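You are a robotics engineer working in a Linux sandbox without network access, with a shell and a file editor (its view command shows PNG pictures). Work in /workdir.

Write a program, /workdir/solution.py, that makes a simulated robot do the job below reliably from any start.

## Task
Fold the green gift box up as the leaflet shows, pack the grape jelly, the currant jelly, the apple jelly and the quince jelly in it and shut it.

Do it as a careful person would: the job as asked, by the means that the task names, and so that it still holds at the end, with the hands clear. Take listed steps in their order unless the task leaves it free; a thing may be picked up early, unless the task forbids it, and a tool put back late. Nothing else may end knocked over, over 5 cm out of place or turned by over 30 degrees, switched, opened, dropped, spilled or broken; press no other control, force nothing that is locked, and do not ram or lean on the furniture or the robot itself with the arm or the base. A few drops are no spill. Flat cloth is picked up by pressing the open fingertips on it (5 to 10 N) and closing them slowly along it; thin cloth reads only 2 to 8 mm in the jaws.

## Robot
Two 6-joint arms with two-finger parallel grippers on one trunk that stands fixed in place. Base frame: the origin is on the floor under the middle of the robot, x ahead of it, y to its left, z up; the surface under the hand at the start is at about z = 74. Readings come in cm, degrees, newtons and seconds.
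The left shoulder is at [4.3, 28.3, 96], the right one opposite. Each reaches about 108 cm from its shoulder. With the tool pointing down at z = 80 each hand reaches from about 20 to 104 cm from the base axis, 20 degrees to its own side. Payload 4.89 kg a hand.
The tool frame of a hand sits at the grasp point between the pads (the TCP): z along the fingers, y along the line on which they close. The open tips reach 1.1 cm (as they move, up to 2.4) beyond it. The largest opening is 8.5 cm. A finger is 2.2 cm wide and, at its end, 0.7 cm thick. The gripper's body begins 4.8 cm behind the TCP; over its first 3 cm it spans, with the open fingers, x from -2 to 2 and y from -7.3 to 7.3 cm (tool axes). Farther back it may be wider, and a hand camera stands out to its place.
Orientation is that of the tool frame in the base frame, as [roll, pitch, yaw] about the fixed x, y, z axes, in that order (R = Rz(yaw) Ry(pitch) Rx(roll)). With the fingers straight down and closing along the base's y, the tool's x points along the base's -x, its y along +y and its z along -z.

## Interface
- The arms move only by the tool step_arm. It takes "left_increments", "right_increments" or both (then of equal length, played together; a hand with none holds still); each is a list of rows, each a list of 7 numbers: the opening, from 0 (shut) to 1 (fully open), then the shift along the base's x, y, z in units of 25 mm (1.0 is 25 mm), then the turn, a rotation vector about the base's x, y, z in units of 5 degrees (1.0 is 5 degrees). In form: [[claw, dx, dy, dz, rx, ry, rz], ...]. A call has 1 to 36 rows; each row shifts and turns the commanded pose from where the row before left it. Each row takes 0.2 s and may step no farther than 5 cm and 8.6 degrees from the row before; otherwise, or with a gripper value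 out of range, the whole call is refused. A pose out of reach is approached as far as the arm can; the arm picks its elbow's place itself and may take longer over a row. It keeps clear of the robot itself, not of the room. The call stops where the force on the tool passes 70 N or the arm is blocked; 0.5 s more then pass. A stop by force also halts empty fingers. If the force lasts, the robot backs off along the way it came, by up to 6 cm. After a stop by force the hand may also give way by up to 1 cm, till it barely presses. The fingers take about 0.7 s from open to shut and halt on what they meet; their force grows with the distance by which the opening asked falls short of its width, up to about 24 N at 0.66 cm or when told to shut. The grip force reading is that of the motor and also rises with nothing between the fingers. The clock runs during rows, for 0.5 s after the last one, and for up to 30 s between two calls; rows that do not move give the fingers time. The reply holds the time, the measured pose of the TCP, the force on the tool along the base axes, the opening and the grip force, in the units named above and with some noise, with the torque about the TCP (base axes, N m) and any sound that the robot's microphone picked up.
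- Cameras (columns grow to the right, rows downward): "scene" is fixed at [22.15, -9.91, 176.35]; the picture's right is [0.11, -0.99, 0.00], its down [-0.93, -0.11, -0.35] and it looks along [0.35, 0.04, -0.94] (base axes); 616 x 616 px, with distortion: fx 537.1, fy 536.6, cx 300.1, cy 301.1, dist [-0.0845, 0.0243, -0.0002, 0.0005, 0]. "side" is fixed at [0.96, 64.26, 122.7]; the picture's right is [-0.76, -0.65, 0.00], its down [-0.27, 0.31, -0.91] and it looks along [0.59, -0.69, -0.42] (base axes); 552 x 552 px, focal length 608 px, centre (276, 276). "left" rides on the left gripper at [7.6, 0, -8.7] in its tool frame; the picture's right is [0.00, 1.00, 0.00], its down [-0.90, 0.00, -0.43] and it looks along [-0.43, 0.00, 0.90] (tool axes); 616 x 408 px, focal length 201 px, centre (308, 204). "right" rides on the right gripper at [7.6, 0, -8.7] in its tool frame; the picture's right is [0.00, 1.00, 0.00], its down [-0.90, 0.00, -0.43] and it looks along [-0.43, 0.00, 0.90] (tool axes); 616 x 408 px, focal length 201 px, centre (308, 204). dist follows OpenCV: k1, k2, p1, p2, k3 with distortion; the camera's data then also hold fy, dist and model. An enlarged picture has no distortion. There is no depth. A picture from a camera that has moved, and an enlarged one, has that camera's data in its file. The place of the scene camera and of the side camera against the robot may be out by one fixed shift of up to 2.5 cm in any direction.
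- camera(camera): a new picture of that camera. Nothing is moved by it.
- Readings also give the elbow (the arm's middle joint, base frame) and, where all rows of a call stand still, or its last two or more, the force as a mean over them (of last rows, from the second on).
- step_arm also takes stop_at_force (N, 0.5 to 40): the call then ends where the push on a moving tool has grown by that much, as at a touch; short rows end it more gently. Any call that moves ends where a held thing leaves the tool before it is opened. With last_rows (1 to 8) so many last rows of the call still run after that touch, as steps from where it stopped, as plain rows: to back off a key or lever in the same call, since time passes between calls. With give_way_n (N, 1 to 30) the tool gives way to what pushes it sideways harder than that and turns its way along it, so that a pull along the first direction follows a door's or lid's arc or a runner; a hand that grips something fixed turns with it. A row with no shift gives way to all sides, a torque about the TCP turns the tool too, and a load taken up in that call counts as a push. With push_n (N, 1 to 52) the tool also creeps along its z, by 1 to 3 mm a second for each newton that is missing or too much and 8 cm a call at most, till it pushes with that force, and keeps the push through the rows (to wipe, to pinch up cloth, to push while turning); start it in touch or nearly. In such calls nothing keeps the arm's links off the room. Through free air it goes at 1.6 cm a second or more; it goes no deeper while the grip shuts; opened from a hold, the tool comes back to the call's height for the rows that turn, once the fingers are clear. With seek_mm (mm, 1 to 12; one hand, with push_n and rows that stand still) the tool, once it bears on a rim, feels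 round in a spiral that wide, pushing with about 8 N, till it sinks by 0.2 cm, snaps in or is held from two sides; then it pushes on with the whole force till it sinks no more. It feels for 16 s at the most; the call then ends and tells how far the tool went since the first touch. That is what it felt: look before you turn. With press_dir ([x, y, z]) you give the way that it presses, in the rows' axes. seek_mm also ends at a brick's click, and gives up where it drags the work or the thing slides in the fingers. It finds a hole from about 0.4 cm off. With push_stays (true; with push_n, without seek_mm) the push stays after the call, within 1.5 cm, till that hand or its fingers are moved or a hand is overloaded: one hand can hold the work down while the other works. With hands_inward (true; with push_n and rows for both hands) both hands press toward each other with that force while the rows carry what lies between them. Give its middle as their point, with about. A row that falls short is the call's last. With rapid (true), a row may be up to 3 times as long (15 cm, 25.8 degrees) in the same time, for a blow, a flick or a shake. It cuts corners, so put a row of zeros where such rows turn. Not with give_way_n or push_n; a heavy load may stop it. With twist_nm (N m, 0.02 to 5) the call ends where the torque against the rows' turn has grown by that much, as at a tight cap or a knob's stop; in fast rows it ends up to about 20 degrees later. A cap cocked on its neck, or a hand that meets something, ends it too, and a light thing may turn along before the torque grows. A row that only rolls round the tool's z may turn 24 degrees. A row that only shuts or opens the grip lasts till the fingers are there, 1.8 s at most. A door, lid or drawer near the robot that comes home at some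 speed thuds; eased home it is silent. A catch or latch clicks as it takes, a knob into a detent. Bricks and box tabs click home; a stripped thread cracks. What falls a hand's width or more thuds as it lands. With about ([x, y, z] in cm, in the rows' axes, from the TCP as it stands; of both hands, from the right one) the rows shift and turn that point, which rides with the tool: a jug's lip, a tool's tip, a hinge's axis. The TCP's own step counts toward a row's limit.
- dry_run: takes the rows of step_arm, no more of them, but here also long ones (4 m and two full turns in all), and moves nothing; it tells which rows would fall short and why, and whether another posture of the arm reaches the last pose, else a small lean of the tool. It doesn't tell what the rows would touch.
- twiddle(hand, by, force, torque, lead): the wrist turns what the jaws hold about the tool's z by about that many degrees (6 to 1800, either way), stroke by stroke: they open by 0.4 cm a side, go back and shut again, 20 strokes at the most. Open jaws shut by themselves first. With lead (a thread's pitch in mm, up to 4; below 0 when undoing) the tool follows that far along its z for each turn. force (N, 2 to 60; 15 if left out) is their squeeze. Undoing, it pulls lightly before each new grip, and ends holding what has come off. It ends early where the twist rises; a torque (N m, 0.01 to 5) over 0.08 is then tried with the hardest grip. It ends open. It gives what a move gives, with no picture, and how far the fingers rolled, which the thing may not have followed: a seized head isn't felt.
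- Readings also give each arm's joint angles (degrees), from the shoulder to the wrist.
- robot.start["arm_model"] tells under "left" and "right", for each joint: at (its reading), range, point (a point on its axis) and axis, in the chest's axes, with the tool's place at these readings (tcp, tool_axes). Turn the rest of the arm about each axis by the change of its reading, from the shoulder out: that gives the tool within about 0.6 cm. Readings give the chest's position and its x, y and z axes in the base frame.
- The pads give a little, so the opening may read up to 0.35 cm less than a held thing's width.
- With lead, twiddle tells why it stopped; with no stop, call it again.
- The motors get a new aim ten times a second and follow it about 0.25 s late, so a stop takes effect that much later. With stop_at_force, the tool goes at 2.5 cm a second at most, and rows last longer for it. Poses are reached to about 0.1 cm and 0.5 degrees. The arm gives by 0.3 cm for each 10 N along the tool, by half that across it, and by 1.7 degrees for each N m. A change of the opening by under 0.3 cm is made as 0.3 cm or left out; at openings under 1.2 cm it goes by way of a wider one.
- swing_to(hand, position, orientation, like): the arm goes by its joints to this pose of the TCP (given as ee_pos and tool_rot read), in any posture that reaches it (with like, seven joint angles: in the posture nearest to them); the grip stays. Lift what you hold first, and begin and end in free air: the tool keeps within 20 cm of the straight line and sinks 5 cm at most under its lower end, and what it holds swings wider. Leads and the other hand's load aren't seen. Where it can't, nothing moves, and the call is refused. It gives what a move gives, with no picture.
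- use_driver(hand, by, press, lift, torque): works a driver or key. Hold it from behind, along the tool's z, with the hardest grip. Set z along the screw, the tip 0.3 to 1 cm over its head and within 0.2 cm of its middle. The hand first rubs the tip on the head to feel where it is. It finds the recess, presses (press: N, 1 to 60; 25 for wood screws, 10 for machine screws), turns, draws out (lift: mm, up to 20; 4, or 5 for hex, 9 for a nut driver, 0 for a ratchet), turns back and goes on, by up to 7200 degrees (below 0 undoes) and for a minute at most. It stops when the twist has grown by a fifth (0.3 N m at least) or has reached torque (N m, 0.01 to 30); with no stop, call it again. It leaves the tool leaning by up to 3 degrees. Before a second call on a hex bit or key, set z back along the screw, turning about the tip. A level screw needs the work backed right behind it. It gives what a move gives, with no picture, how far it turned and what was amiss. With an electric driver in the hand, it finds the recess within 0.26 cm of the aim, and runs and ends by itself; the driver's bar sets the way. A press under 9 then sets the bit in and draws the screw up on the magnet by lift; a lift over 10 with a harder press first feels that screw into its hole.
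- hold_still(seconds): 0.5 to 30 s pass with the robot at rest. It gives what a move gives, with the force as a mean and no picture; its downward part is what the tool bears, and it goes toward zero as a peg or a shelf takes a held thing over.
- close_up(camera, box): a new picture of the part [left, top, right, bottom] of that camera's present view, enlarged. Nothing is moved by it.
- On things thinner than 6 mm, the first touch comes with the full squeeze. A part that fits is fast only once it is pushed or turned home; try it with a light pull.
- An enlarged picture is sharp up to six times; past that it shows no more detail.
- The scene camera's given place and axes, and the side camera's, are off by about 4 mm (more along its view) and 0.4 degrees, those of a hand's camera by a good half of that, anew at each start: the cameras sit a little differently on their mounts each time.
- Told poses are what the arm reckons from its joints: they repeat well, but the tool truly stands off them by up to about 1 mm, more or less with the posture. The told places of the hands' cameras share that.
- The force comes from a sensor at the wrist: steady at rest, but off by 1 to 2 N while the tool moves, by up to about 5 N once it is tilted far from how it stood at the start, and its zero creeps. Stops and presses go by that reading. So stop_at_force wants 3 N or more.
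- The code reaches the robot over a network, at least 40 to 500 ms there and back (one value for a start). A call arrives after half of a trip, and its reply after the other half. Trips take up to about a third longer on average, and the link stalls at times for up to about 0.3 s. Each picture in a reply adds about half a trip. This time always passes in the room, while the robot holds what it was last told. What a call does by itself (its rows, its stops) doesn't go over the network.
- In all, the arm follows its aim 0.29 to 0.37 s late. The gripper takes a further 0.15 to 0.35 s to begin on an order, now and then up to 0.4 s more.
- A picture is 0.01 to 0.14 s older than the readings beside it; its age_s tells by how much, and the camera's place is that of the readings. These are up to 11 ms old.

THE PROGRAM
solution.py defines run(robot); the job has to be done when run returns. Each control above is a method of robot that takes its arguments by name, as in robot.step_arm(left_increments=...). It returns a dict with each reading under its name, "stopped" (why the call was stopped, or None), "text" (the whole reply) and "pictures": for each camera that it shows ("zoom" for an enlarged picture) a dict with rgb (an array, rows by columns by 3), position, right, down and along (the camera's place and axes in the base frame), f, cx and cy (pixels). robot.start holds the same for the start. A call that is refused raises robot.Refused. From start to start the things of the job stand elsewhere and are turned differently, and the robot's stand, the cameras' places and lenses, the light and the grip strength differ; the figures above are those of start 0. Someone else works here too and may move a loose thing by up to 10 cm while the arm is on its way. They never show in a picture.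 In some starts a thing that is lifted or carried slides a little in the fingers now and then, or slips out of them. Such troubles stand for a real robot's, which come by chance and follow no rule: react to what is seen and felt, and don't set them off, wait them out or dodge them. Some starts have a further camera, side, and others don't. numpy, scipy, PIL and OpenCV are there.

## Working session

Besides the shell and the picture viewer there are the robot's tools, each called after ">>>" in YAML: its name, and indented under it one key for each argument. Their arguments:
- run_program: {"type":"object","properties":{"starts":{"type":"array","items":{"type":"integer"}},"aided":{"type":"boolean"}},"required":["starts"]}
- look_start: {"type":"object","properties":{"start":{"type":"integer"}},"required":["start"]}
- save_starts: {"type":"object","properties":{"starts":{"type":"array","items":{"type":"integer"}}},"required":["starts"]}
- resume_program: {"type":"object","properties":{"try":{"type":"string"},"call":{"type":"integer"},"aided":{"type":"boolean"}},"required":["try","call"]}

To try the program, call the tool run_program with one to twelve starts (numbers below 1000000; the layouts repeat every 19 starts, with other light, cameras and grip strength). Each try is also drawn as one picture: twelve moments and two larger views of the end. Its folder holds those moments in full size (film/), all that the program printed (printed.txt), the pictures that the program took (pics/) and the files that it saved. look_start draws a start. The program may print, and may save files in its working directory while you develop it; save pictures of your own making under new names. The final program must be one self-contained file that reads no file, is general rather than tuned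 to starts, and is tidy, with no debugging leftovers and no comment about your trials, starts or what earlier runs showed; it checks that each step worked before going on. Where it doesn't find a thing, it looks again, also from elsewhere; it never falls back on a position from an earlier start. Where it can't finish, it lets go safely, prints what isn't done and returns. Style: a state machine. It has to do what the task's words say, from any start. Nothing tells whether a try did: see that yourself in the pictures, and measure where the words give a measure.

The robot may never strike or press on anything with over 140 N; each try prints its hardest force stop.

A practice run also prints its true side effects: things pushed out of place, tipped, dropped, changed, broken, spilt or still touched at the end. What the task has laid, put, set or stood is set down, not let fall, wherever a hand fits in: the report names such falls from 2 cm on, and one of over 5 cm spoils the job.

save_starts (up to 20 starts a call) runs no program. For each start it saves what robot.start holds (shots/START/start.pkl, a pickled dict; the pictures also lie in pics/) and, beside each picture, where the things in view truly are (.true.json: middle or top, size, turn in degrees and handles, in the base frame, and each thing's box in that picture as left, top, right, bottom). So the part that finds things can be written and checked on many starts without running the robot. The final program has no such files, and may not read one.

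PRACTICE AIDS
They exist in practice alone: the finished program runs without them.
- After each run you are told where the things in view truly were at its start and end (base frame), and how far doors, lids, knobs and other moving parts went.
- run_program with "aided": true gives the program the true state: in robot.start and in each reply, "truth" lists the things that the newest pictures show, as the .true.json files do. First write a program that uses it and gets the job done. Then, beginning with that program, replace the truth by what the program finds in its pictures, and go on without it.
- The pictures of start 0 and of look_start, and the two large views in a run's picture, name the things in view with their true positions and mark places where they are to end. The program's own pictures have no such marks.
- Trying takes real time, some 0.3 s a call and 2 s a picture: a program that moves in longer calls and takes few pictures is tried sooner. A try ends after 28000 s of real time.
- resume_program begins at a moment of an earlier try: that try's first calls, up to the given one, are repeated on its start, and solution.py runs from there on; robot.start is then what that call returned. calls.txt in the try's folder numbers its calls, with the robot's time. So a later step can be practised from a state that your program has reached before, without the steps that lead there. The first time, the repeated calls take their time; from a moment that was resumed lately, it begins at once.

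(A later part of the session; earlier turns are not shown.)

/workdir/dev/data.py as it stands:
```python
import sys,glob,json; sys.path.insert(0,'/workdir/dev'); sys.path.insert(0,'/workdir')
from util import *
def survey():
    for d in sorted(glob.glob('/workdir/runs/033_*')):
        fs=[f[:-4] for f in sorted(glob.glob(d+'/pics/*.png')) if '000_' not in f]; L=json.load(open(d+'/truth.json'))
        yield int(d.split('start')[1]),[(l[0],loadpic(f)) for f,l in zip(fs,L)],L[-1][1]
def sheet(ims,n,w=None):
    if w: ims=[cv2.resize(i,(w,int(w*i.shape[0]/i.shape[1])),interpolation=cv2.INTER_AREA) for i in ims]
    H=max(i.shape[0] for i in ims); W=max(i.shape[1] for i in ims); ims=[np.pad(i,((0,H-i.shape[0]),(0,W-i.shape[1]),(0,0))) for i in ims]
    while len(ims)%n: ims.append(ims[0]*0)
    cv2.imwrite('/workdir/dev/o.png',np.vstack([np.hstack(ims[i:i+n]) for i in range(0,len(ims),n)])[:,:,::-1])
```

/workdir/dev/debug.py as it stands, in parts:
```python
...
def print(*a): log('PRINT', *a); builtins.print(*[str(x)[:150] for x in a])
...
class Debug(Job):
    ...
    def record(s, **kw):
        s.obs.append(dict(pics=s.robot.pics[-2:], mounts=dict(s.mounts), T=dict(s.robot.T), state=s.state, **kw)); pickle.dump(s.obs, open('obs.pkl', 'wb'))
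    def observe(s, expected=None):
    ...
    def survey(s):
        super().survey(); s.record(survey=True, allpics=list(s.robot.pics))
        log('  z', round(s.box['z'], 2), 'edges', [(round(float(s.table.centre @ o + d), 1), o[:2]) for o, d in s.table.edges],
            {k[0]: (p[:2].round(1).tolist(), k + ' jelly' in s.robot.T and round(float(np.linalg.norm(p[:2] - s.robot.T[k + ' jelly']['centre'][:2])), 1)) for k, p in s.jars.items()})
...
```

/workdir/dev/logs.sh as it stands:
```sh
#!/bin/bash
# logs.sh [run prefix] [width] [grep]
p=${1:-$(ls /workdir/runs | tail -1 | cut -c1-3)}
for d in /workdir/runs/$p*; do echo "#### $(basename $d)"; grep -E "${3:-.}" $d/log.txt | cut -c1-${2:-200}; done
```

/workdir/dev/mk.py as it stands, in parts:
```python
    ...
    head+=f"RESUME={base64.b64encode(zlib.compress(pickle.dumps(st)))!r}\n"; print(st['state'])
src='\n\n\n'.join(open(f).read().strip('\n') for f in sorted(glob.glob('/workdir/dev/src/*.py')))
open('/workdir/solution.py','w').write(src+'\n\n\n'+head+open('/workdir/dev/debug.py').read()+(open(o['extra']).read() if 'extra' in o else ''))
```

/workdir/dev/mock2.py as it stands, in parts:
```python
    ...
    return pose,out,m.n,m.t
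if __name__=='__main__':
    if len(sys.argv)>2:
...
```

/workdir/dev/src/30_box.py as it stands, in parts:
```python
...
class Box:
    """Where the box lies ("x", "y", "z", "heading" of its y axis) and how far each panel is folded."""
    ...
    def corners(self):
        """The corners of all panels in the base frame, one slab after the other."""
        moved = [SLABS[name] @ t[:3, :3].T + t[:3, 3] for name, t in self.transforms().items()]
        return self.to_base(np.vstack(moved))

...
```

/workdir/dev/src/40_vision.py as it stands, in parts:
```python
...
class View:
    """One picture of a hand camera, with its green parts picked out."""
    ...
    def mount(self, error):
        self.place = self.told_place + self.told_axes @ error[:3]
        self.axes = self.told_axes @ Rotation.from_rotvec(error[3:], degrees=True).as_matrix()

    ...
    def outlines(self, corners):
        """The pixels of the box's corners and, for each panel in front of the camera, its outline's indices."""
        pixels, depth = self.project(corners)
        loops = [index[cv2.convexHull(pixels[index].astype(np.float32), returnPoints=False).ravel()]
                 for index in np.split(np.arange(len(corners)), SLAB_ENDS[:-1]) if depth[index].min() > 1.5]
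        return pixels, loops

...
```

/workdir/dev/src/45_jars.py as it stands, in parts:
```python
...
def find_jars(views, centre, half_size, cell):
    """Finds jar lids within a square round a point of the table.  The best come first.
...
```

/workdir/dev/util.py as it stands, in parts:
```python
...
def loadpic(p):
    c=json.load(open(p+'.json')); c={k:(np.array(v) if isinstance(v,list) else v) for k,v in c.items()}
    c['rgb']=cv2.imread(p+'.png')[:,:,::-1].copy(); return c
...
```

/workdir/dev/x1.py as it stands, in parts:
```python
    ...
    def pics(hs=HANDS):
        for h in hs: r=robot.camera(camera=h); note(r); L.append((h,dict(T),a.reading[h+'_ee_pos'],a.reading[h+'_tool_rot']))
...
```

```bash
cd /workdir && dev/logs.sh 035 170
```

```text
#### 035_start0
== find the blank call 0 t=0.0 real 0
  obs0 c12 (55.1,1.9,-116) e(0.33,0.18,-0.2)
  z 74.02 edges [(-41.4, array([-1.,  0.])), (39.6, array([0.01, 1.  ]))] {'c': ([64.0, -33.0], 0.1), 'a': ([70.0, 30.5], 0.2), 'g': ([50.5, 34.8], 0.0), 'q': ([53.2, -35
== fold the near side call 12 t=19.5 real 37
  drag to (61.0,4.5,-90)
  obs2 c15 (54.9,1.7,-116) e(0.07,-0.02,-0.0)
   ! 20 stopped in row 3 (left hand): the held thing left the tool; the commanded pose is now the measured one
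  obs3 c24 (60.6,3.4,-108) e(0.01,-0.00,-0.5)
  obs4 c27 (60.6,3.4,-107) e(-0.01,0.02,-0.5)
  obs5 c30 (60.6,3.3,-108) e(0.02,-0.08,-0.7)
    lifted c41 tip [ 9.52 -1.51  4.73] F [ 3.  -0.3  2. ] Fo [-4.7  2.5 46.3] w 0.0
  obs6 c47 (60.5,3.4,-108) e(0.08,-0.00,0.4) ns=102/94? nfe=0/-42 nbe=0/-42
== fold the far side call 47 t=96.5 real 230
  obs7 c50 (60.5,3.5,-107) e(0.06,0.11,0.6) ns=103/94 nfe=0/-42 nbe=0/-42
    lifted c62 tip [-9.02 -1.5   4.13] F [-3.4 -1.2 -0.6] Fo [ 7.6  4.6 44.3] w 0.0
  obs8 c68 (60.3,3.5,-108) e(0.32,-0.13,-0.7) nfe=0/-42 nbe=0/-42 fs=99/92? ffe=0/-35 fbe=0/-35
== fold the front ears call 68 t=146.1 real 354
  obs9 c71 (60.2,3.5,-108) e(0.18,-0.07,-0.6) ns=103/94 nfe=0/-42 nbe=0/-42 ffe=0/-35 fbe=0/-35
  obs10 c90 (59.8,3.6,-106) e(0.05,0.01,0.6) nfe=90/86? nbe=0/-42 ffe=92/92 fbe=0/-35
== fold the back ears call 90 t=203.4 real 515
  obs11 c93 (59.9,3.8,-107) e(0.10,0.15,0.4) ns=103/88 fbe=0/-35
  obs12 c111 (59.8,3.6,-107) e(-0.01,0.01,-0.5) nbe=90/90? fbe=90/90
== fold and lock the front wall call 111 t=259.7 real 675
  obs13 c114 (59.9,3.6,-106) e(0.13,-0.01,-0.1) ns=103/88
    pinch c117 tip [8.65 3.48 1.96] F [ 0.7 -0.1  0.5] Fo [0.5 0.9 0. ] w 0.29
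    press c124 tip [8.67 3.47 1.76] F [ 0.2  0.5 14.2] Fo [-0.1 -0.   0. ] w 0.29
  obs14 c131 (59.9,3.5,-106) e(0.04,-0.08,0.6) fw=45/42
  obs15 c134 (59.8,3.4,-107) e(-0.07,-0.21,0.4) ns=103/90
    press c149 tip [ 0.04 -7.04  5.52] F [ 0.7  1.2 20.8] Fo [-1.2 -6.6 37. ] w 0.0
  obs16 c153 (59.8,3.8,-106) e(-0.03,-0.00,-0.4) fw=89/90 wt=81/70 iw=98/108
PRINT fold and lock the front wall: the tabs did not click into their slots
  obs17 c156 (59.8,3.8,-107) e(0.03,-0.04,-0.5) fw=89/90 wt=82/70 iw=98/108
== fold and lock the front wall call 156 t=352.2 real 942
  obs18 c159 (59.7,3.8,-106) e(-0.06,-0.02,-0.4) wt=82/70 iw=98/108
   heard 171 click, click
    press c173 tip [ 0.08 -7.11  5.35] F [-0.9  0.3 18.8] Fo [-3.1 -0.9 42.4] w 0.0
  obs19 c177 (59.6,3.9,-107) e(0.04,-0.04,-0.5) fw=89/90
== fold the back wall call 177 t=391.6 real 1048
  drag to (60.0,12.0,-85)
  obs20 c180 (59.7,3.8,-107) e(0.08,-0.06,-0.6)
   ! 186 stopped in row 7 (left hand): the held thing left the tool; the commanded pose is now the measured one
   ! 188 stopped in row 3 (left hand): the held thing left the tool; the commanded pose is now the measured one
  obs21 c192 (60.4,11.2,-92) e(0.02,-0.09,0.0)
  obs22 c195 (60.3,11.4,-92) e(-0.05,0.07,-0.1)
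    pinch c198 tip [-0.04 -7.03  2.01] F [ 0.  -0.2  0.9] Fo [1.6 0.6 0.8] w 0.97
  obs23 c211 (60.4,11.3,-92) e(0.12,-0.07,-0.2) bw=37/38
== fold the flap and the wings call 211 t=461.3 real 1214
  obs24 c214 (60.4,11.5,-92) e(0.07,0.07,-0.2)
  obs25 c223 (60.2,11.4,-92) e(-0.05,0.14,0.1)
    lifted c231 tip [ 0.11 27.35  3.84] F [-0.6  2.5  2.3] Fo [-1.1 -3.3 44.9] w 0.0
  obs26 c237 (60.3,11.4,-92) e(0.05,0.04,-0.2)
    lifted c245 tip [-9.18 21.48  3.57] F [-4.3 -0.1  0.7] Fo [ 0.7 -2.3 46.2] w 0.0
  obs27 c251 (60.3,11.3,-92) e(0.01,0.00,-0.0)
    lifted c259 tip [ 9.11 21.48  3.83] F [3.2 1.2 0.6] Fo [ 0.5 -1.9 48.2] w 0.0
  obs28 c268 (60.3,9.5,-92) e(0.02,-1.71,0.0) bw=0/33? flap=94/53 nw=120/95? fw=102/95?
== pack the grape jelly call 268 t=594.4 real 1502
  sight29 c270 left grape [50.5  34.75 74.02] ([50.5, 34.8, 76.0], 0)
  obs30 c275 (58.7,2.2,-93) e(-2.61,-8.91,1.9) bw=0/34
  sight31 c282 left grape [62.3   4.39 74.29] ([62.3, 4.1, 76.0], 0)
== pack the currant jelly call 282 t=627.1 real 1537
  sight32 c284 right currant [ 63.9  -33.1   74.02] ([63.9, -33.0, 76.0], 0)
  obs33 c289 (51.6,-3.8,-81) e(-0.14,0.03,-0.2) bw=0/34 fw=102/95
  sight34 c296 right currant [55.36 -6.69 74.29] ([55.5, -6.7, 76.3], 0)
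== pack the apple jelly call 296 t=661.9 real 1579
  sight35 c298 left apple [69.8  30.4  74.02] ([69.8, 30.4, 76.0], 0)
  obs36 c303 (52.3,-3.8,-81) e(0.56,0.05,-0.5) bw=0/34 flap=95/53 fs=100/90
  sight37 c310 left apple [55.27 -1.42 74.29] ([55.3, -1.4, 76.3], 0)
== pack the quince jelly call 310 t=695.0 real 1627
  sight38 c312 right quince [ 53.05 -35.    74.02] ([53.1, -34.9, 76.0], 0)
  obs39 c318 (52.0,-3.7,-81) e(0.35,0.10,-0.1) bw=0/27 nw=120/94 fs=99/90
  sight40 c325 right quince [48.9  -7.91 74.29] ([49.2, -7.7, 76.3], 0)
== shut the lid call 325 t=732.5 real 1686
  obs41 c328 (51.9,-3.9,-81) e(0.17,0.05,0.1) flap=95/43 nw=120/94 fs=97/90 fw=102/95
PRINT shut the lid: something is in the hand's way
  obs42 c334 (51.5,3.5,-79) e(0.30,0.12,-0.3) bw=33/27? lid=7/2 flap=95/66 nw=120/94 fw=102/95
  obs43 c337 (51.6,3.4,-79) e(0.36,0.05,-0.2) bw=24/32 lid=8/0 flap=95/53 nw=120/94 fw=102/95
== shut the lid call 337 t=757.4 real 1740
  obs44 c340 (51.2,3.3,-79) e(0.04,-0.09,-0.5) lid=9/0 flap=95/53 fw=102/95
  obs45 c355 (51.3,3.4,-79) e(0.20,-0.11,-0.3) bw=86/88 lid=94/95
PRINT The box is folded, packed and shut.
end call 356 t=809.3 real 1849
#### 035_start21
== find the blank call 0 t=0.0 real 0
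  obs0 c12 (78.5,3.2,-102) e(-0.02,0.09,0.8)
  z 74.01 edges [(-56.6, array([-1.,  0.])), (39.1, array([0., 1.]))] {'a': ([64.5, 26.8], 0.1), 'c': ([76.5, -33.8], 0.1), 'g': ([78.2, 28.8], 0.1), 'q': ([86.2, -31.5],
== fold the near side call 12 t=18.0 real 33
  obs2 c15 (78.6,3.0,-103) e(0.10,-0.12,0.0)
    lifted c26 tip [ 9.58 -1.5   4.56] F [ 3.1 -0.4  0.9] Fo [-2.6  1.7 43.5] w 0.0
  obs3 c32 (78.5,3.0,-103) e(0.21,-0.09,-0.3) ns=100/94? nfe=0/-41 nbe=0/-41
== fold the far side call 32 t=64.3 real 166
  drag to (70.0,3.0,-85)
  obs4 c35 (78.5,3.1,-103) e(0.16,-0.04,-0.2) ns=100/94 nfe=0/-41 nbe=0/-41
   ! 42 stopped in row 3 (left hand): the held thing left the tool; the commanded pose is now the measured one
  obs5 c46 (70.6,3.2,-92) e(0.03,-0.03,0.4) nfe=0/-41 nbe=0/-41
  obs6 c49 (70.6,3.1,-91) e(0.01,-0.05,0.5) ns=101/93 nfe=0/-41 nbe=0/-41
    lifted c61 tip [-9.19 -1.54  4.24] F [-3.1 -0.3  2. ] Fo [ 8.1  0.4 47.7] w 0.0
  obs7 c67 (70.4,3.1,-91) e(0.07,-0.05,-0.1) nfe=0/-41 nbe=0/-41 fs=96/92? ffe=0/-34 fbe=0/-34
== fold the front ears call 67 t=132.1 real 336
  obs8 c70 (70.5,3.0,-91) e(0.16,-0.15,-0.3) ns=101/93 nfe=0/-41 nbe=0/-41 ffe=0/-34 fbe=0/-34
  obs9 c89 (70.0,3.0,-90) e(0.02,0.02,0.2) nfe=90/84? nbe=0/-41 ffe=93/93 fbe=0/-34
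== fold the back ears call 89 t=187.7 real 486
  obs10 c92 (70.0,3.1,-90) e(0.05,0.10,0.1) ns=102/88 fbe=0/-34
  obs11 c111 (69.9,3.0,-90) e(0.01,-0.06,0.2) nbe=90/89? fbe=95/89
== fold and lock the front wall call 111 t=243.0 real 643
  drag to (71.0,-1.5,-105)
  obs12 c114 (69.9,3.0,-90) e(0.04,-0.08,0.4) ns=102/88 fbe=95/89
   ! 121 stopped in row 3 (right hand): the held thing left the tool; the commanded pose is now the measured one
  obs13 c125 (71.0,-0.2,-95) e(0.04,0.05,-0.1) fbe=95/89
  drag to (71.0,-1.5,-105)
  obs14 c128 (71.1,-0.2,-95) e(0.08,0.00,-0.1) ns=102/88 fbe=95/89
   ! 135 stopped in row 3 (right hand): the held thing left the tool; the commanded pose is now the measured one
  obs15 c139 (71.1,-0.8,-96) e(0.05,-0.02,-0.3) fbe=95/89
  drag to (71.0,-1.5,-105)
  obs16 c142 (71.1,-0.9,-96) e(0.10,-0.05,-0.2) ns=102/88 fbe=95/89
   ! 149 stopped in row 3 (right hand): the held thing left the tool; the commanded pose is now the measured one
  obs17 c153 (71.0,-1.2,-97) e(0.06,0.04,0.5) fbe=95/89
  obs18 c156 (71.0,-1.2,-96) e(0.12,0.03,0.7) ns=102/88 nfe=90/84 fbe=95/89
    pinch c159 tip [8.66 3.43 1.87] F [ 1.4 -0.8 -0.1] Fo [-0.1 -0.7 -2.9] w 0.28
    press c166 tip [8.68 3.46 1.72] F [ 1.   0.2 13.1] Fo [ 0.  -2.  -3.3] w 0.28
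  obs19 c173 (71.0,-1.2,-96) e(0.01,0.00,0.5) fw=45/42
  obs20 c176 (71.0,-1.3,-97) e(0.01,-0.11,0.3) ns=101/90
   heard 190 click, click
    press c193 tip [-0.   -6.98  5.35] F [-0.   0.2 20.3] Fo [ 0.1 -7.8 42.7] w 0.0
  obs21 c197 (70.8,-1.1,-96) e(0.03,0.00,0.6) fw=89/89 wt=81/88 iw=98/91
== fold the back wall call 197 t=394.2 real 1026
  drag to (76.0,9.0,-95)
  obs22 c200 (70.7,-1.1,-96) e(-0.07,-0.00,0.8) wt=81/88 iw=98/91 ns=101/90
   ! 207 stopped in row 3 (left hand): the held thing left the tool; the commanded pose is now the measured one
  obs23 c211 (75.9,8.4,-95) e(0.01,0.01,-0.1) wt=81/89 iw=98/90 fbe=95/89
  obs24 c214 (75.8,8.5,-95) e(-0.11,0.09,-0.1) wt=81/89 iw=98/90 ns=101/90
    pinch c217 tip [ 0.01 -7.1   1.98] F [0.5 0.1 0.3] Fo [ 2.6 -1.6  0.3] w 0.96
  obs25 c230 (75.9,8.5,-95) e(0.11,0.01,0.1) wt=81/88 iw=98/91 bw=37/37
== fold the flap and the wings call 230 t=456.8 real 1168
  obs26 c233 (75.8,8.8,-95) e(0.02,0.26,0.2) wt=81/88 iw=98/91 ns=101/90
  obs27 c242 (75.8,8.6,-95) e(-0.13,0.23,0.3) iw=98/91 ns=101/90
    lifted c250 tip [ 0.07 27.33  3.77] F [0.5 2.9 0.1] Fo [-0.2 -2.4 43.4] w 0.0
  obs28 c256 (75.8,8.5,-95) e(-0.09,0.10,0.1) iw=98/91 ns=101/90
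    lifted c264 tip [-9.17 21.49  3.45] F [-3.5  0.4 -0.3] Fo [-0.6 -2.  45.6] w 0.0
  obs29 c270 (75.8,8.5,-95) e(0.04,0.17,0.0) iw=98/91 ns=101/90
    lifted c279 tip [ 9.1  21.51  3.72] F [ 3.7 -0.4 -0.8] Fo [-3.2 -2.2 45.1] w 0.0
  obs30 c288 (75.9,6.8,-94) e(0.00,-1.54,1.0) wt=81/88 iw=98/91 bw=-1/33? flap=89/53 ns=101/90 nw=99/94? fw=104/94?
== pack the grape jelly call 288 t=582.4 real 1462
  sight31 c290 left grape [78.05 28.75 74.01] ([78.2, 28.8, 76.0], 0)
  obs32 c295 (74.6,-0.2,-97) e(-2.31,-8.39,1.0) wt=81/88 iw=98/91 bw=-1/34 ns=101/90
  sight33 c302 left grape [78.27  1.54 74.28] ([78.2, 1.2, 76.0], 0)
== pack the currant jelly call 302 t=611.4 real 1503
  sight34 c304 right currant [ 76.4  -33.95  74.01] ([76.4, -33.8, 76.0], 0)
  obs35 c309 (63.7,-8.9,-79) e(-2.13,-5.72,6.6) wt=81/88 iw=98/91 bw=-1/34 fw=105/94
PRINT pack the currant jelly: the jar came down on something
   heard 312 thud
  obs36 c319 (50.7,-21.9,-109) e(-22.94,-9.39,29.6) bw=108/35? flap=90/53? nw=99/94? fw=105/94?
  obs37 c322 (37.7,-8.9,-139) e(-35.94,3.61,-0.4) bw=0/35? flap=90/53? nw=99/94? fw=105/94?
  obs38 c325 (24.7,4.1,-169) e(-48.94,16.61,-30.4) bw=0/35? flap=90/53? nw=99/94? fw=105/94?
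== pack the currant jelly call 325 t=660.9 real 1573
  sight39 c327 right currant [ 76.4  -33.95  74.01] ([76.4, -33.9, 76.0], 0)
PRINT pack the currant jelly: the move was stopped: out of reach
  obs40 c338 (11.7,17.1,171) e(-61.94,29.61,-50.4) bw=0/35? flap=90/53? nw=99/94? fw=105/94?
   ! 339 stopped in row 10 (left hand): the arm was blocked (arm near the other arm); the commanded pose is now the mea
PRINT pack the currant jelly: the move was stopped: stopped in row 10 (left hand): the arm was blocked (arm near the other arm); the commanded pose is now the measured on
PRINT pack the currant jelly: the move was stopped: out of reach
   ! 341 stopped in row 2 (left hand): the arm was blocked (arm near the other arm); the commanded pose is now the meas
PRINT pack the currant jelly: the move was stopped: stopped in row 2 (left hand): the arm was blocked (arm near the other arm); the commanded pose is now the measured one
PRINT withdrawing: the move was stopped: out of reach
PRINT Not done: pack the currant jelly, pack the apple jelly, pack the quince jelly, shut the lid
end call 342 t=708.9 real 1675
#### 035_start9
== find the blank call 0 t=0.0 real 0
  obs0 c12 (74.8,-4.4,-87) e(0.11,0.13,-0.1)
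  z 74.0 edges [(-51.7, array([-1.,  0.])), (28.5, array([0., 1.]))] {'a': ([78.8, 20.2], 0.1), 'g': ([65.2, 17.2], 0.2), 'q': ([82.5, -37.8], 0.1), 'c': ([86.8, -45.2], 
== fold the near side call 12 t=18.8 real 35
  obs2 c15 (74.7,-4.6,-88) e(-0.01,-0.09,-0.6)
    lifted c27 tip [ 9.38 -1.49  4.55] F [ 3.6 -0.1  0.8] Fo [-4.4  0.6 44.6] w 0.0
  obs3 c33 (74.7,-4.5,-88) e(0.19,0.07,-0.1) ns=102/94? nfe=0/-40 nbe=0/-40
== fold the far side call 33 t=67.8 real 175
  drag to (64.0,-7.5,-85)
  obs4 c36 (74.5,-4.6,-88) e(0.00,-0.01,0.4) ns=102/94 nfe=0/-40 nbe=0/-40
   ! 43 stopped in row 3 (right hand): the held thing left the tool; the commanded pose is now the measured one
  obs5 c47 (64.5,-7.1,-83) e(-0.05,0.03,0.1) nfe=0/-40 nbe=0/-40
  obs6 c50 (64.4,-7.1,-83) e(-0.11,0.04,0.4) ns=102/93 nfe=0/-40 nbe=0/-40
    lifted c62 tip [-9.34 -1.51  4.14] F [-4.4 -0.7 -0.7] Fo [ 7.6  0.1 49.5] w 0.0
  obs7 c68 (64.3,-7.1,-83) e(0.10,-0.00,-0.7) nfe=0/-40 nbe=0/-40 fs=97/93? ffe=0/-38 fbe=0/-38
== fold the front ears call 68 t=139.1 real 349
  obs8 c71 (64.2,-7.2,-83) e(0.03,-0.05,-0.6) ns=102/93 nfe=0/-40 nbe=0/-40 ffe=0/-38 fbe=0/-38
  obs9 c89 (64.0,-7.2,-81) e(-0.05,0.06,-0.4) nfe=90/86? nbe=0/-40 ffe=92/91 fbe=0/-38
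== fold the back ears call 89 t=193.1 real 515
  obs10 c92 (63.9,-7.2,-81) e(-0.08,0.12,-0.4) ns=103/87 fbe=0/-38
  obs11 c111 (63.8,-7.2,-81) e(-0.10,0.08,-0.5) nbe=90/90? fbe=95/89
== fold and lock the front wall call 111 t=248.4 real 689
  obs12 c114 (63.9,-7.4,-81) e(0.03,-0.08,-0.2) ns=103/87 fbe=95/89
    pinch c117 tip [8.68 3.45 1.84] F [ 0.8 -0.2 -0.2] Fo [ 0.4 -1.2 -0.5] w 0.28
    press c123 tip [8.66 3.49 1.72] F [ 1.7  1.  12.5] Fo [-0.4 -3.1 -0.7] w 0.28
  obs13 c130 (63.9,-7.4,-82) e(-0.09,-0.00,0.1) fw=45/43 fbe=95/89
  obs14 c133 (63.8,-7.5,-82) e(-0.16,-0.12,0.2) ns=102/90 fbe=95/89
   heard 146 click, click
    press c149 tip [ 0.1  -6.93  5.38] F [ 0.2 -0.6 19.3] Fo [ 1.4 -6.4 39.1] w 0.0
  obs15 c153 (63.7,-7.4,-82) e(-0.11,-0.03,0.4) fw=89/89 fbe=95/89
== fold the back wall call 153 t=335.9 real 958
  drag to (69.0,-6.0,-90)
  obs16 c156 (63.7,-7.5,-82) e(-0.12,-0.15,0.4) wt=81/87 ns=102/90 fbe=95/89
   ! 162 stopped in row 3 (right hand): the held thing left the tool; the commanded pose is now the measured one
  obs17 c166 (68.5,-5.5,-88) e(-0.06,0.06,0.0) fbe=95/89
  obs18 c169 (68.5,-5.5,-88) e(-0.13,0.13,0.3) ns=102/90
    pinch c172 tip [-0.01 -7.06  2.04] F [ 0.7 -0.8  4.9] Fo [ 2.5  0.  -0.4] w 0.96
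  obs19 c184 (68.7,-5.4,-87) e(0.05,-0.00,-0.4) bw=37/37
== fold the flap and the wings call 184 t=396.1 real 1113
  obs20 c187 (68.6,-5.1,-87) e(0.01,0.33,-0.2) ns=102/90
  obs21 c196 (68.5,-5.3,-87) e(-0.08,0.19,-0.0) ns=102/90 fbe=94/88
    lifted c204 tip [ 0.05 27.27  3.76] F [-0.5  3.   0.6] Fo [-2.2 -7.4 43.7] w 0.0
  obs22 c210 (68.5,-5.3,-87) e(-0.06,0.18,-0.2) ns=102/90 fbe=94/88
    lifted c218 tip [-9.15 21.54  3.56] F [-3.9  0.2 -0.5] Fo [-2.4 -3.8 44.2] w 0.0
  obs23 c224 (68.5,-5.3,-87) e(0.00,0.19,-0.3) ns=102/90 fbe=94/88
    lifted c232 tip [ 8.97 21.49  3.93] F [3.1 0.6 0.2] Fo [-3.9 -3.2 43.6] w 0.0
  obs24 c241 (68.6,-7.0,-86) e(0.15,-1.51,1.1) bw=-1/33? flap=90/54 ns=102/90 nw=101/94? fw=105/94? fbe=94/88
== pack the grape jelly call 241 t=523.6 real 1424
  sight25 c243 left grape [65.25 17.25 74.  ] ([65.4, 17.2, 76.0], 0)
  obs26 c248 (67.9,-13.8,-89) e(-1.96,-8.35,1.8) bw=-1/34 ns=102/90 fbe=94/88
  sight27 c255 left grape [ 71.55 -11.49  74.27] ([71.4, -11.9, 76.0], 0)
== pack the currant jelly call 255 t=553.8 real 1465
  sight28 c257 right currant [ 86.55 -45.15  74.  ] ([86.6, -45.1, 76.0], 0)
  obs29 c262 (59.4,-20.2,-77) e(-1.60,-0.24,0.5) bw=-1/35 fw=104/94 fbe=94/88
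  sight30 c269 right currant [ 63.5  -22.95  74.27] ([63.6, -22.9, 76.3], 0)
== pack the apple jelly call 269 t=587.4 real 1506
  sight31 c271 left apple [78.65 20.25 74.  ] ([78.8, 20.2, 76.0], 0)
  obs32 c276 (61.0,-19.9,-77) e(-0.02,0.11,0.5) flap=90/54 ns=107/90 fbe=94/88
  sight33 c283 left apple None ([63.9, -17.4, 76.3], 0)
PRINT pack the apple jelly: the apple jelly is not in its place
  obs34 c286 (61.0,-20.0,-77) e(-0.03,0.04,0.8) bw=24/35 flap=55/54 nw=102/93 fw=89/94 fbe=94/88
== pack the apple jelly call 286 t=623.5 real 1541
  sight35 c288 right apple [ 64.07 -17.3   74.  ] ([63.9, -17.4, 76.3], 0)
  obs36 c293 (61.1,-19.9,-78) e(0.08,0.12,0.4) bw=24/35 ns=107/90 fbe=94/88
  sight37 c300 right apple [ 63.9  -16.94  74.27] ([63.9, -17.1, 76.3], 0)
== pack the quince jelly call 300 t=655.5 real 1582
  sight38 c302 right quince [ 82.4  -37.75  74.  ] ([82.4, -37.7, 76.0], 0)
  obs39 c307 (61.1,-19.9,-77) e(0.11,0.14,0.5) bw=27/34 ns=107/90 nw=102/93 fbe=94/88
  sight40 c314 right quince [ 58.43 -24.25  74.27] ([58.6, -24.1, 76.3], 0)
== shut the lid call 314 t=689.3 real 1635
  obs41 c317 (61.1,-20.0,-78) e(0.13,0.03,0.1) ns=107/90
  obs42 c332 (60.9,-19.7,-78) e(-0.11,0.04,0.3) bw=87/88 lid=93/95
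PRINT The box is folded, packed and shut.
end call 333 t=741.7 real 1736
```

View /workdir/runs/035_start9/film.png

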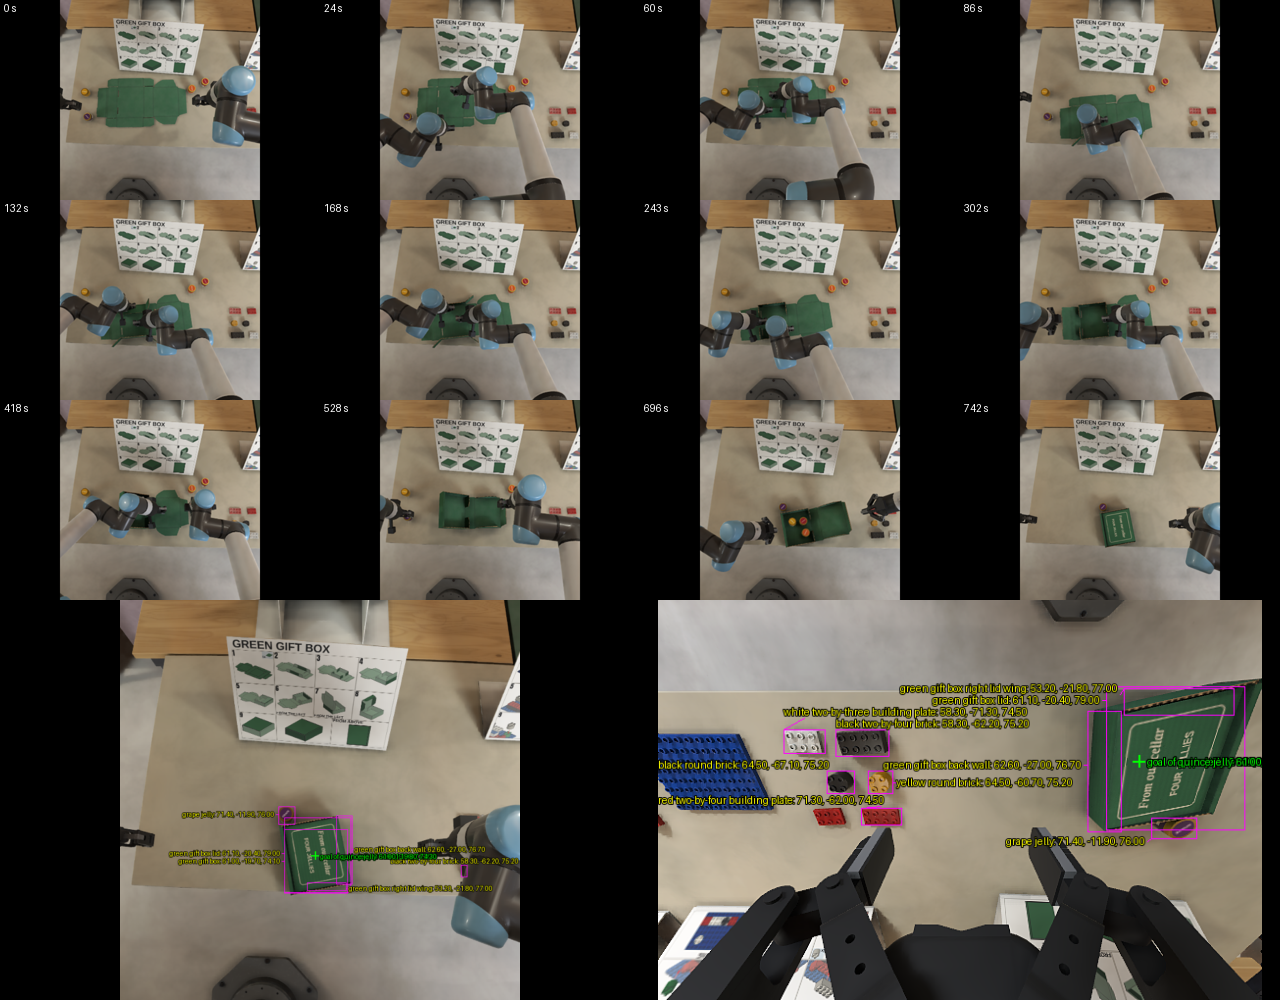

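```bash
cd /workdir && ls runs/035_start9/pics | head -12; ls runs/035_start9/pics | wc -l; cat dev/util.py; ls runs/035_start9
```

```text
000_left.json
000_left.png
000_right.json
000_right.png
000_scene.json
000_scene.png
000_side.json
000_side.png
002_left.json
002_left.png
003_right.json
003_right.png
164
import json,pickle,numpy as np,cv2
def loadpic(p):
    c=json.load(open(p+'.json')); c={k:(np.array(v) if isinstance(v,list) else v) for k,v in c.items()}
    c['rgb']=cv2.imread(p+'.png')[:,:,::-1].copy(); return c
def project(c,P):
    d=np.asarray(P,float)-c['position']
    z=d@c['along']; x=d@c['right']/z; y=d@c['down']/z
    if c.get('dist') is not None:
        k1,k2,p1,p2,k3=c['dist']; r2=x*x+y*y; g=1+k1*r2+k2*r2*r2+k3*r2**3
        x,y=x*g+2*p1*x*y+p2*(r2+2*x*x), y*g+p1*(r2+2*y*y)+2*p2*x*y
    return np.stack([c['f']*x+c['cx'],c.get('fy',c['f'])*y+c['cy']],-1)
def truth(s):
    st=pickle.load(open(f'/workdir/shots/{s}/start.pkl','rb')); T={}
    for c in st['pictures']:
        for t in json.load(open(f'/workdir/shots/{s}/pics/000_{c}.true.json'))['things']: T[t['name']]=t
    return st,T
def ortho(c,ctr,yaw,z,xr,yr,ppc):
    xs=np.arange(xr[0],xr[1],1/ppc); ys=np.arange(yr[1],yr[0],-1/ppc)
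    X,Y=np.meshgrid(xs,ys); a=np.radians(yaw)
    P=np.stack([ctr[0]+X*np.cos(a)-Y*np.sin(a),ctr[1]+X*np.sin(a)+Y*np.cos(a),X*0+z],-1)
    uv=project(c,P).astype(np.float32)
    return cv2.remap(c['rgb'],uv[...,0]-.5,uv[...,1]-.5,cv2.INTER_CUBIC)
calls.txt
film
film.png
log.txt
obs.pkl
pics
printed.txt
saved.pkl
solution.py
```

```bash
cd /workdir && cat > dev/obs.py <<'E'
"""helpers for recorded observations"""
import sys,glob,pickle,types,time; sys.path.insert(0,'/workdir/dev')
from util import *
from data import sheet
S=types.ModuleType('S'); exec('\n\n\n'.join(open(f).read() for f in sorted(glob.glob('/workdir/dev/src/*.py'))),S.__dict__)
np.set_printoptions(precision=2,suppress=True,linewidth=200)
def load(run):
    d=glob.glob(f'/workdir/runs/{run}')[0]; O=pickle.load(open(d+'/obs.pkl','rb'))
    for i,o in enumerate(O): o['dir']=d; o['i']=i; o['tag']=d.split('/')[-1].replace('_start','.')+f':{i}'
    return O
def views(o,key='pics'):
    V=[]
    for h,n in o[key]:
        v=S.View(h,loadpic(f"{o['dir']}/pics/{n:03d}_{h}")); v.mount(o['mounts'][h]); V.append(v)
    return V
def truebox(o):
    return S.Box({**o['after'],**{k:v for k,v in o['true'].items() if not k.startswith('age')}},o['on'])
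def overlay(v,boxes):
    im=v.rgb.astype(np.uint8).copy()
    for b,col in boxes:
        px,loops=v.outlines(b.corners())
        for l in loops: cv2.polylines(im,[np.round(px[l]*8).astype(np.int32)],True,col,1,cv2.LINE_AA,3)
    return im
if __name__=='__main__':
    ims=[]
    for a in sys.argv[1:]:
        r,i=a.split(':'); o=load(r)[int(i)]
        for v in views(o): ims.append(overlay(v,[(S.Box(o['after'],o['on']),(255,0,0)),(truebox(o),(255,255,0))] if 'after' in o else []))
    sheet(ims,2)
E
python dev/obs.py 035_start9:24 035_start9:26 035_start21:30
```

```text
Traceback (most recent call last):
  File "/workdir/dev/obs.py", line 28, in <module>
    for v in views(o): ims.append(overlay(v,[(S.Box(o['after'],o['on']),(255,0,0)),(truebox(o),(255,255,0))] if 'after' in o else []))
             ~~~~~^^^
  File "/workdir/dev/obs.py", line 14, in views
    v=S.View(h,loadpic(f"{o['dir']}/pics/{n:03d}_{h}")); v.mount(o['mounts'][h]); V.append(v)
               ~~~~~~~^^^^^^^^^^^^^^^^^^^^^^^^^^^^^^^^
  File "/workdir/dev/util.py", line 3, in loadpic
    c=json.load(open(p+'.json')); c={k:(np.array(v) if isinstance(v,list) else v) for k,v in c.items()}
                ~~~~^^^^^^^^^^^
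FileNotFoundError: [Errno 2] No such file or directory: '/workdir/runs/035_start9/pics/240_left.json'
```

View /workdir/dev/o.png

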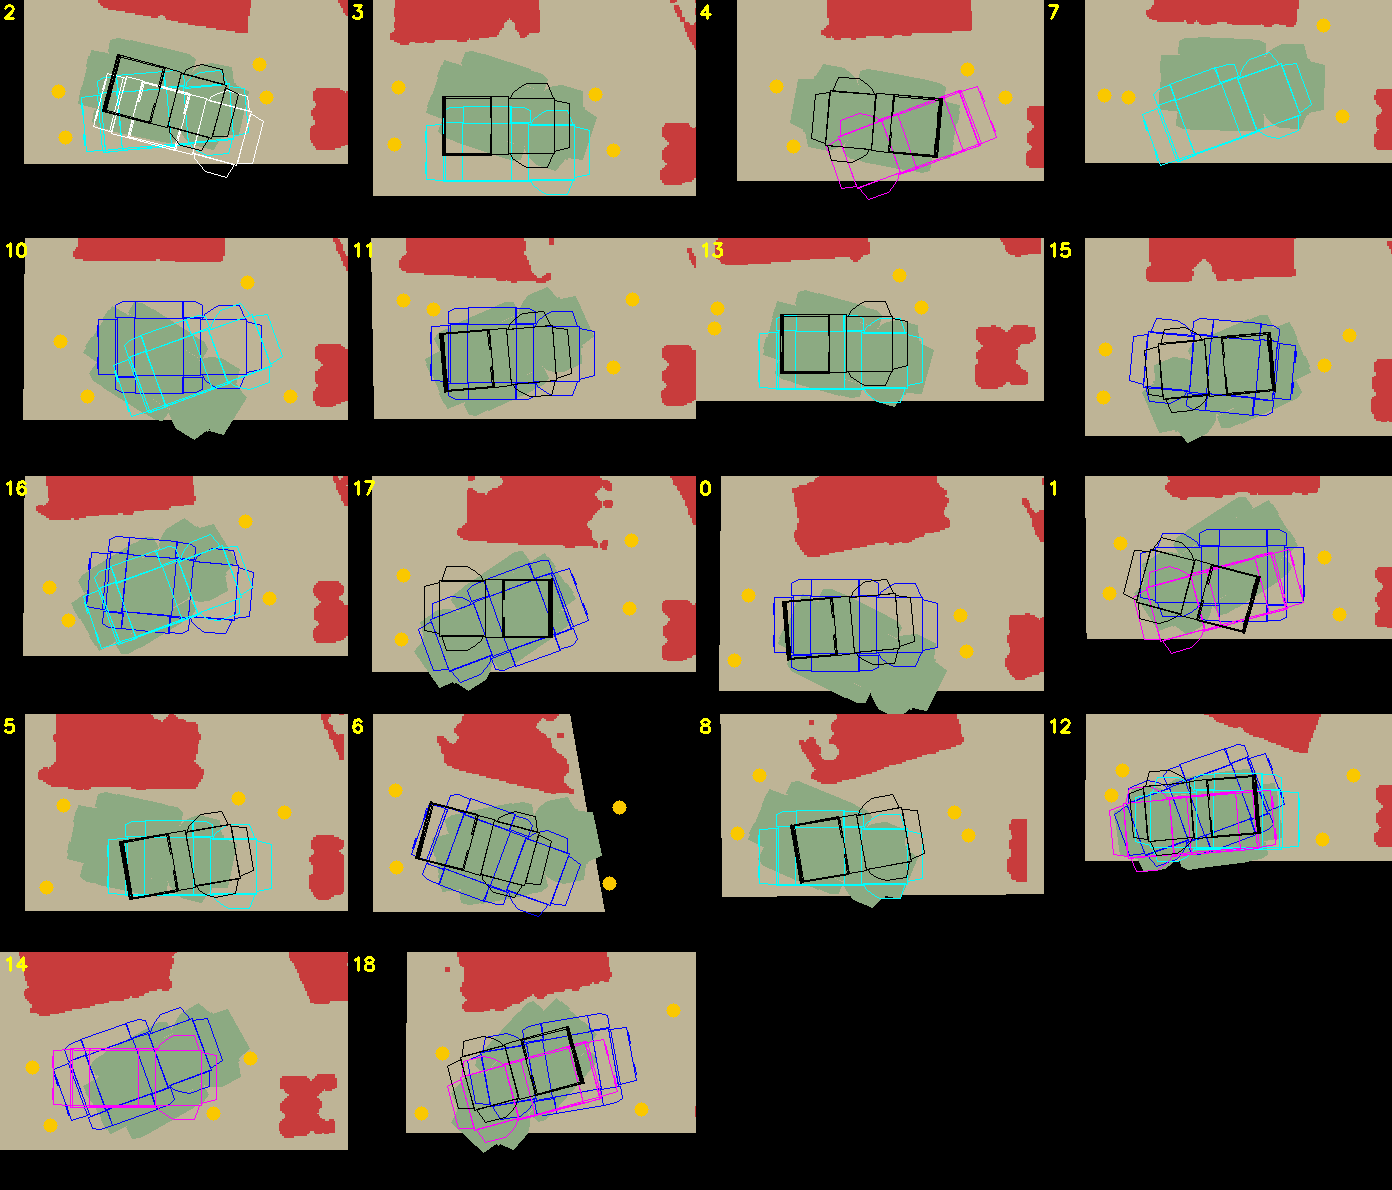

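```bash
cd /workdir && ls runs/035_start9/pics | grep png | tr '\n' ' '; python - <<'E'
import pickle
O=pickle.load(open('/workdir/runs/035_start9/obs.pkl','rb')); print([o['pics'] for o in O])
E
tail -3 runs/035_start9/calls.txt | cut -c1-200; du -sh runs; df -h /workdir | tail -1
```

```text
000_left.png 000_right.png 000_scene.png 000_side.png 002_left.png 003_right.png 006_left.png 007_right.png 014_left.png 015_right.png 018_left.png 019_right.png 043_left.png 044_right.png 046_left.png 047_right.png 061_left.png 062_right.png 064_left.png 065_right.png 088_left.png 089_right.png 091_left.png 092_right.png 114_left.png 115_right.png 117_left.png 118_right.png 140_left.png 141_right.png 143_left.png 144_right.png 162_left.png 163_right.png 165_left.png 166_right.png 187_left.png 189_right.png 191_left.png 192_right.png 202_left.png 203_right.png 205_left.png 206_right.png 222_left.png 223_right.png 225_left.png 226_right.png 234_left.png 235_right.png 250_left.png 251_right.png 265_left.png 266_right.png 283_left.png 284_right.png 287_left.png 291_left.png 292_right.png 299_left.png 302_right.png 306_left.png 307_right.png 314_right.png 317_left.png 321_left.png 322_right.png 329_left.png 332_left.png 333_right.png 335_right.png 339_left.png 340_right.png 347_right.png 350_right.png 354_left.png 355_right.png 362_right.png 365_left.png 366_right.png 381_left.png 382_right.png [[('left', 11), ('right', 12)], [('left', 11), ('right', 12)], [('left', 14), ('right', 15)], [('left', 32), ('right', 33)], [('left', 35), ('right', 36)], [('left', 46), ('right', 47)], [('left', 49), ('right', 50)], [('left', 67), ('right', 68)], [('left', 70), ('right', 71)], [('left', 88), ('right', 89)], [('left', 91), ('right', 92)], [('left', 110), ('right', 111)], [('left', 113), ('right',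 114)], [('left', 129), ('right', 130)], [('left', 132), ('right', 133)], [('left', 152), ('right', 153)], [('left', 155), ('right', 156)], [('left', 165), ('right', 166)], [('left', 168), ('right', 169)], [('left', 183), ('right', 184)], [('left', 186), ('right', 187)], [('left', 195), ('right', 196)], [('left', 209), ('right', 210)], [('left', 223), ('right', 224)], [('left', 240), ('right', 241)], [('right', 241), ('left', 243)], [('left', 247), ('right', 248)], [('right', 248), ('left', 255)], [('left', 255), ('right', 257)], [('left', 261), ('right', 262)], [('right', 262), ('right', 269)], [('right', 269), ('left', 271)], [('left', 275), ('right', 276)], [('right', 276), ('left', 283)], [('left', 285), ('right', 286)], [('right', 286), ('right', 288)], [('left', 292), ('right', 293)], [('right', 293), ('right', 300)], [('right', 300), ('right', 302)], [('left', 306), ('right', 307)], [('right', 307), ('right', 314)], [('left', 316), ('right', 317)], [('left', 331), ('right', 332)]]
331 738.2 s camera
332 738.5 s camera
333 741.7 s step_arm
440M	runs
/dev/vda        252G  1.9G   80G   3% /
```

```bash
cd /workdir && python - <<'E'
p='dev/obs.py'; s=open(p).read()
s=s.replace("""    for i,o in enumerate(O): o['dir']=d;""","""    fs=[f[:-4] for f in sorted(glob.glob(d+'/pics/*.png'),key=lambda f:int(f.split('/')[-1].split('_')[0])) if '/000_' not in f]
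    ns=sorted({n for o in O for k in ('pics','allpics') for h,n in o.get(k,[])}); M=dict(zip(ns[::-1],fs[::-1]))
    if len(ns)!=len(fs): print('pics mismatch',d,len(ns),len(fs))
    for i,o in enumerate(O): o['M']=M; o['dir']=d;""").replace("""loadpic(f"{o['dir']}/pics/{n:03d}_{h}")""","loadpic(o['M'][n])")
open(p,'w').write(s)
p='dev/debug.py'; s=open(p).read()
s=s.replace("s.obs.append(dict(pics=s.robot.pics[-2:], mounts","s.obs.append(dict(pics=s.robot.pics[-2:], allpics=list(s.robot.pics), mounts").replace("s.record(survey=True, allpics=list(s.robot.pics))","s.record(survey=True)")
open(p,'w').write(s)
E
python dev/obs.py 035_start9:24 035_start9:26 035_start21:30
```

```text
(no output)
```

View /workdir/dev/o.png

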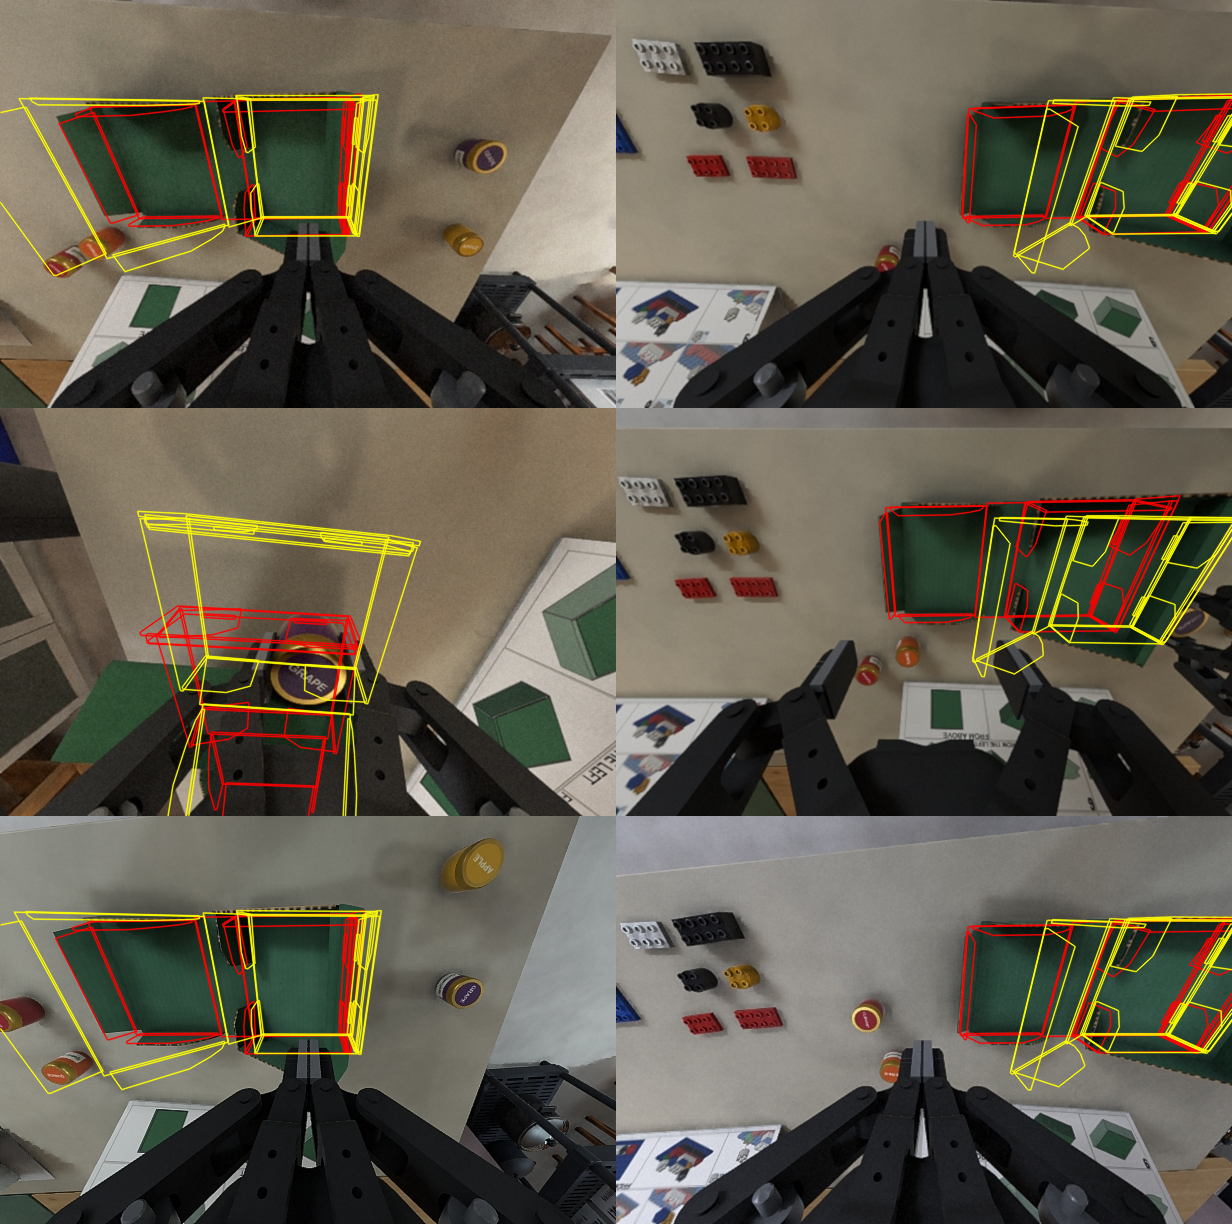

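```bash
cd /workdir && cat > /tmp/a.py <<'E'
from obs import *
ims=[]
for r,ii in (('035_start9',(33,37,40)),('035_start0',(37,40,41))):
    O=load(r)
    for i in ii:
        o=O[i]; v=views(o)[-1]; ims.append(v.rgb.astype(np.uint8))
        if 'jar' in o: print(r,i,[(j.name,j.place[:2].round(1).tolist(),round(j.score,2)) for j in S.find_jars([v],o['place'],13,.1)])
sheet(ims,2)
E
cd dev && python /tmp/a.py 2>&1 || PYTHONPATH=/workdir/dev python /tmp/a.py
```

```text
Traceback (most recent call last):
  File "/tmp/a.py", line 1, in <module>
    from obs import *
ModuleNotFoundError: No module named 'obs'Traceback (most recent call last):
  File "/tmp/a.py", line 1, in <module>
    from obs import *
  File "/workdir/dev/obs.py", line 3, in <module>
    from util import *
  File "/workdir/dev/util.py", line 1, in <module>
    import json,pickle,numpy as np,cv2
ModuleNotFoundError: No module named 'cv2'
```

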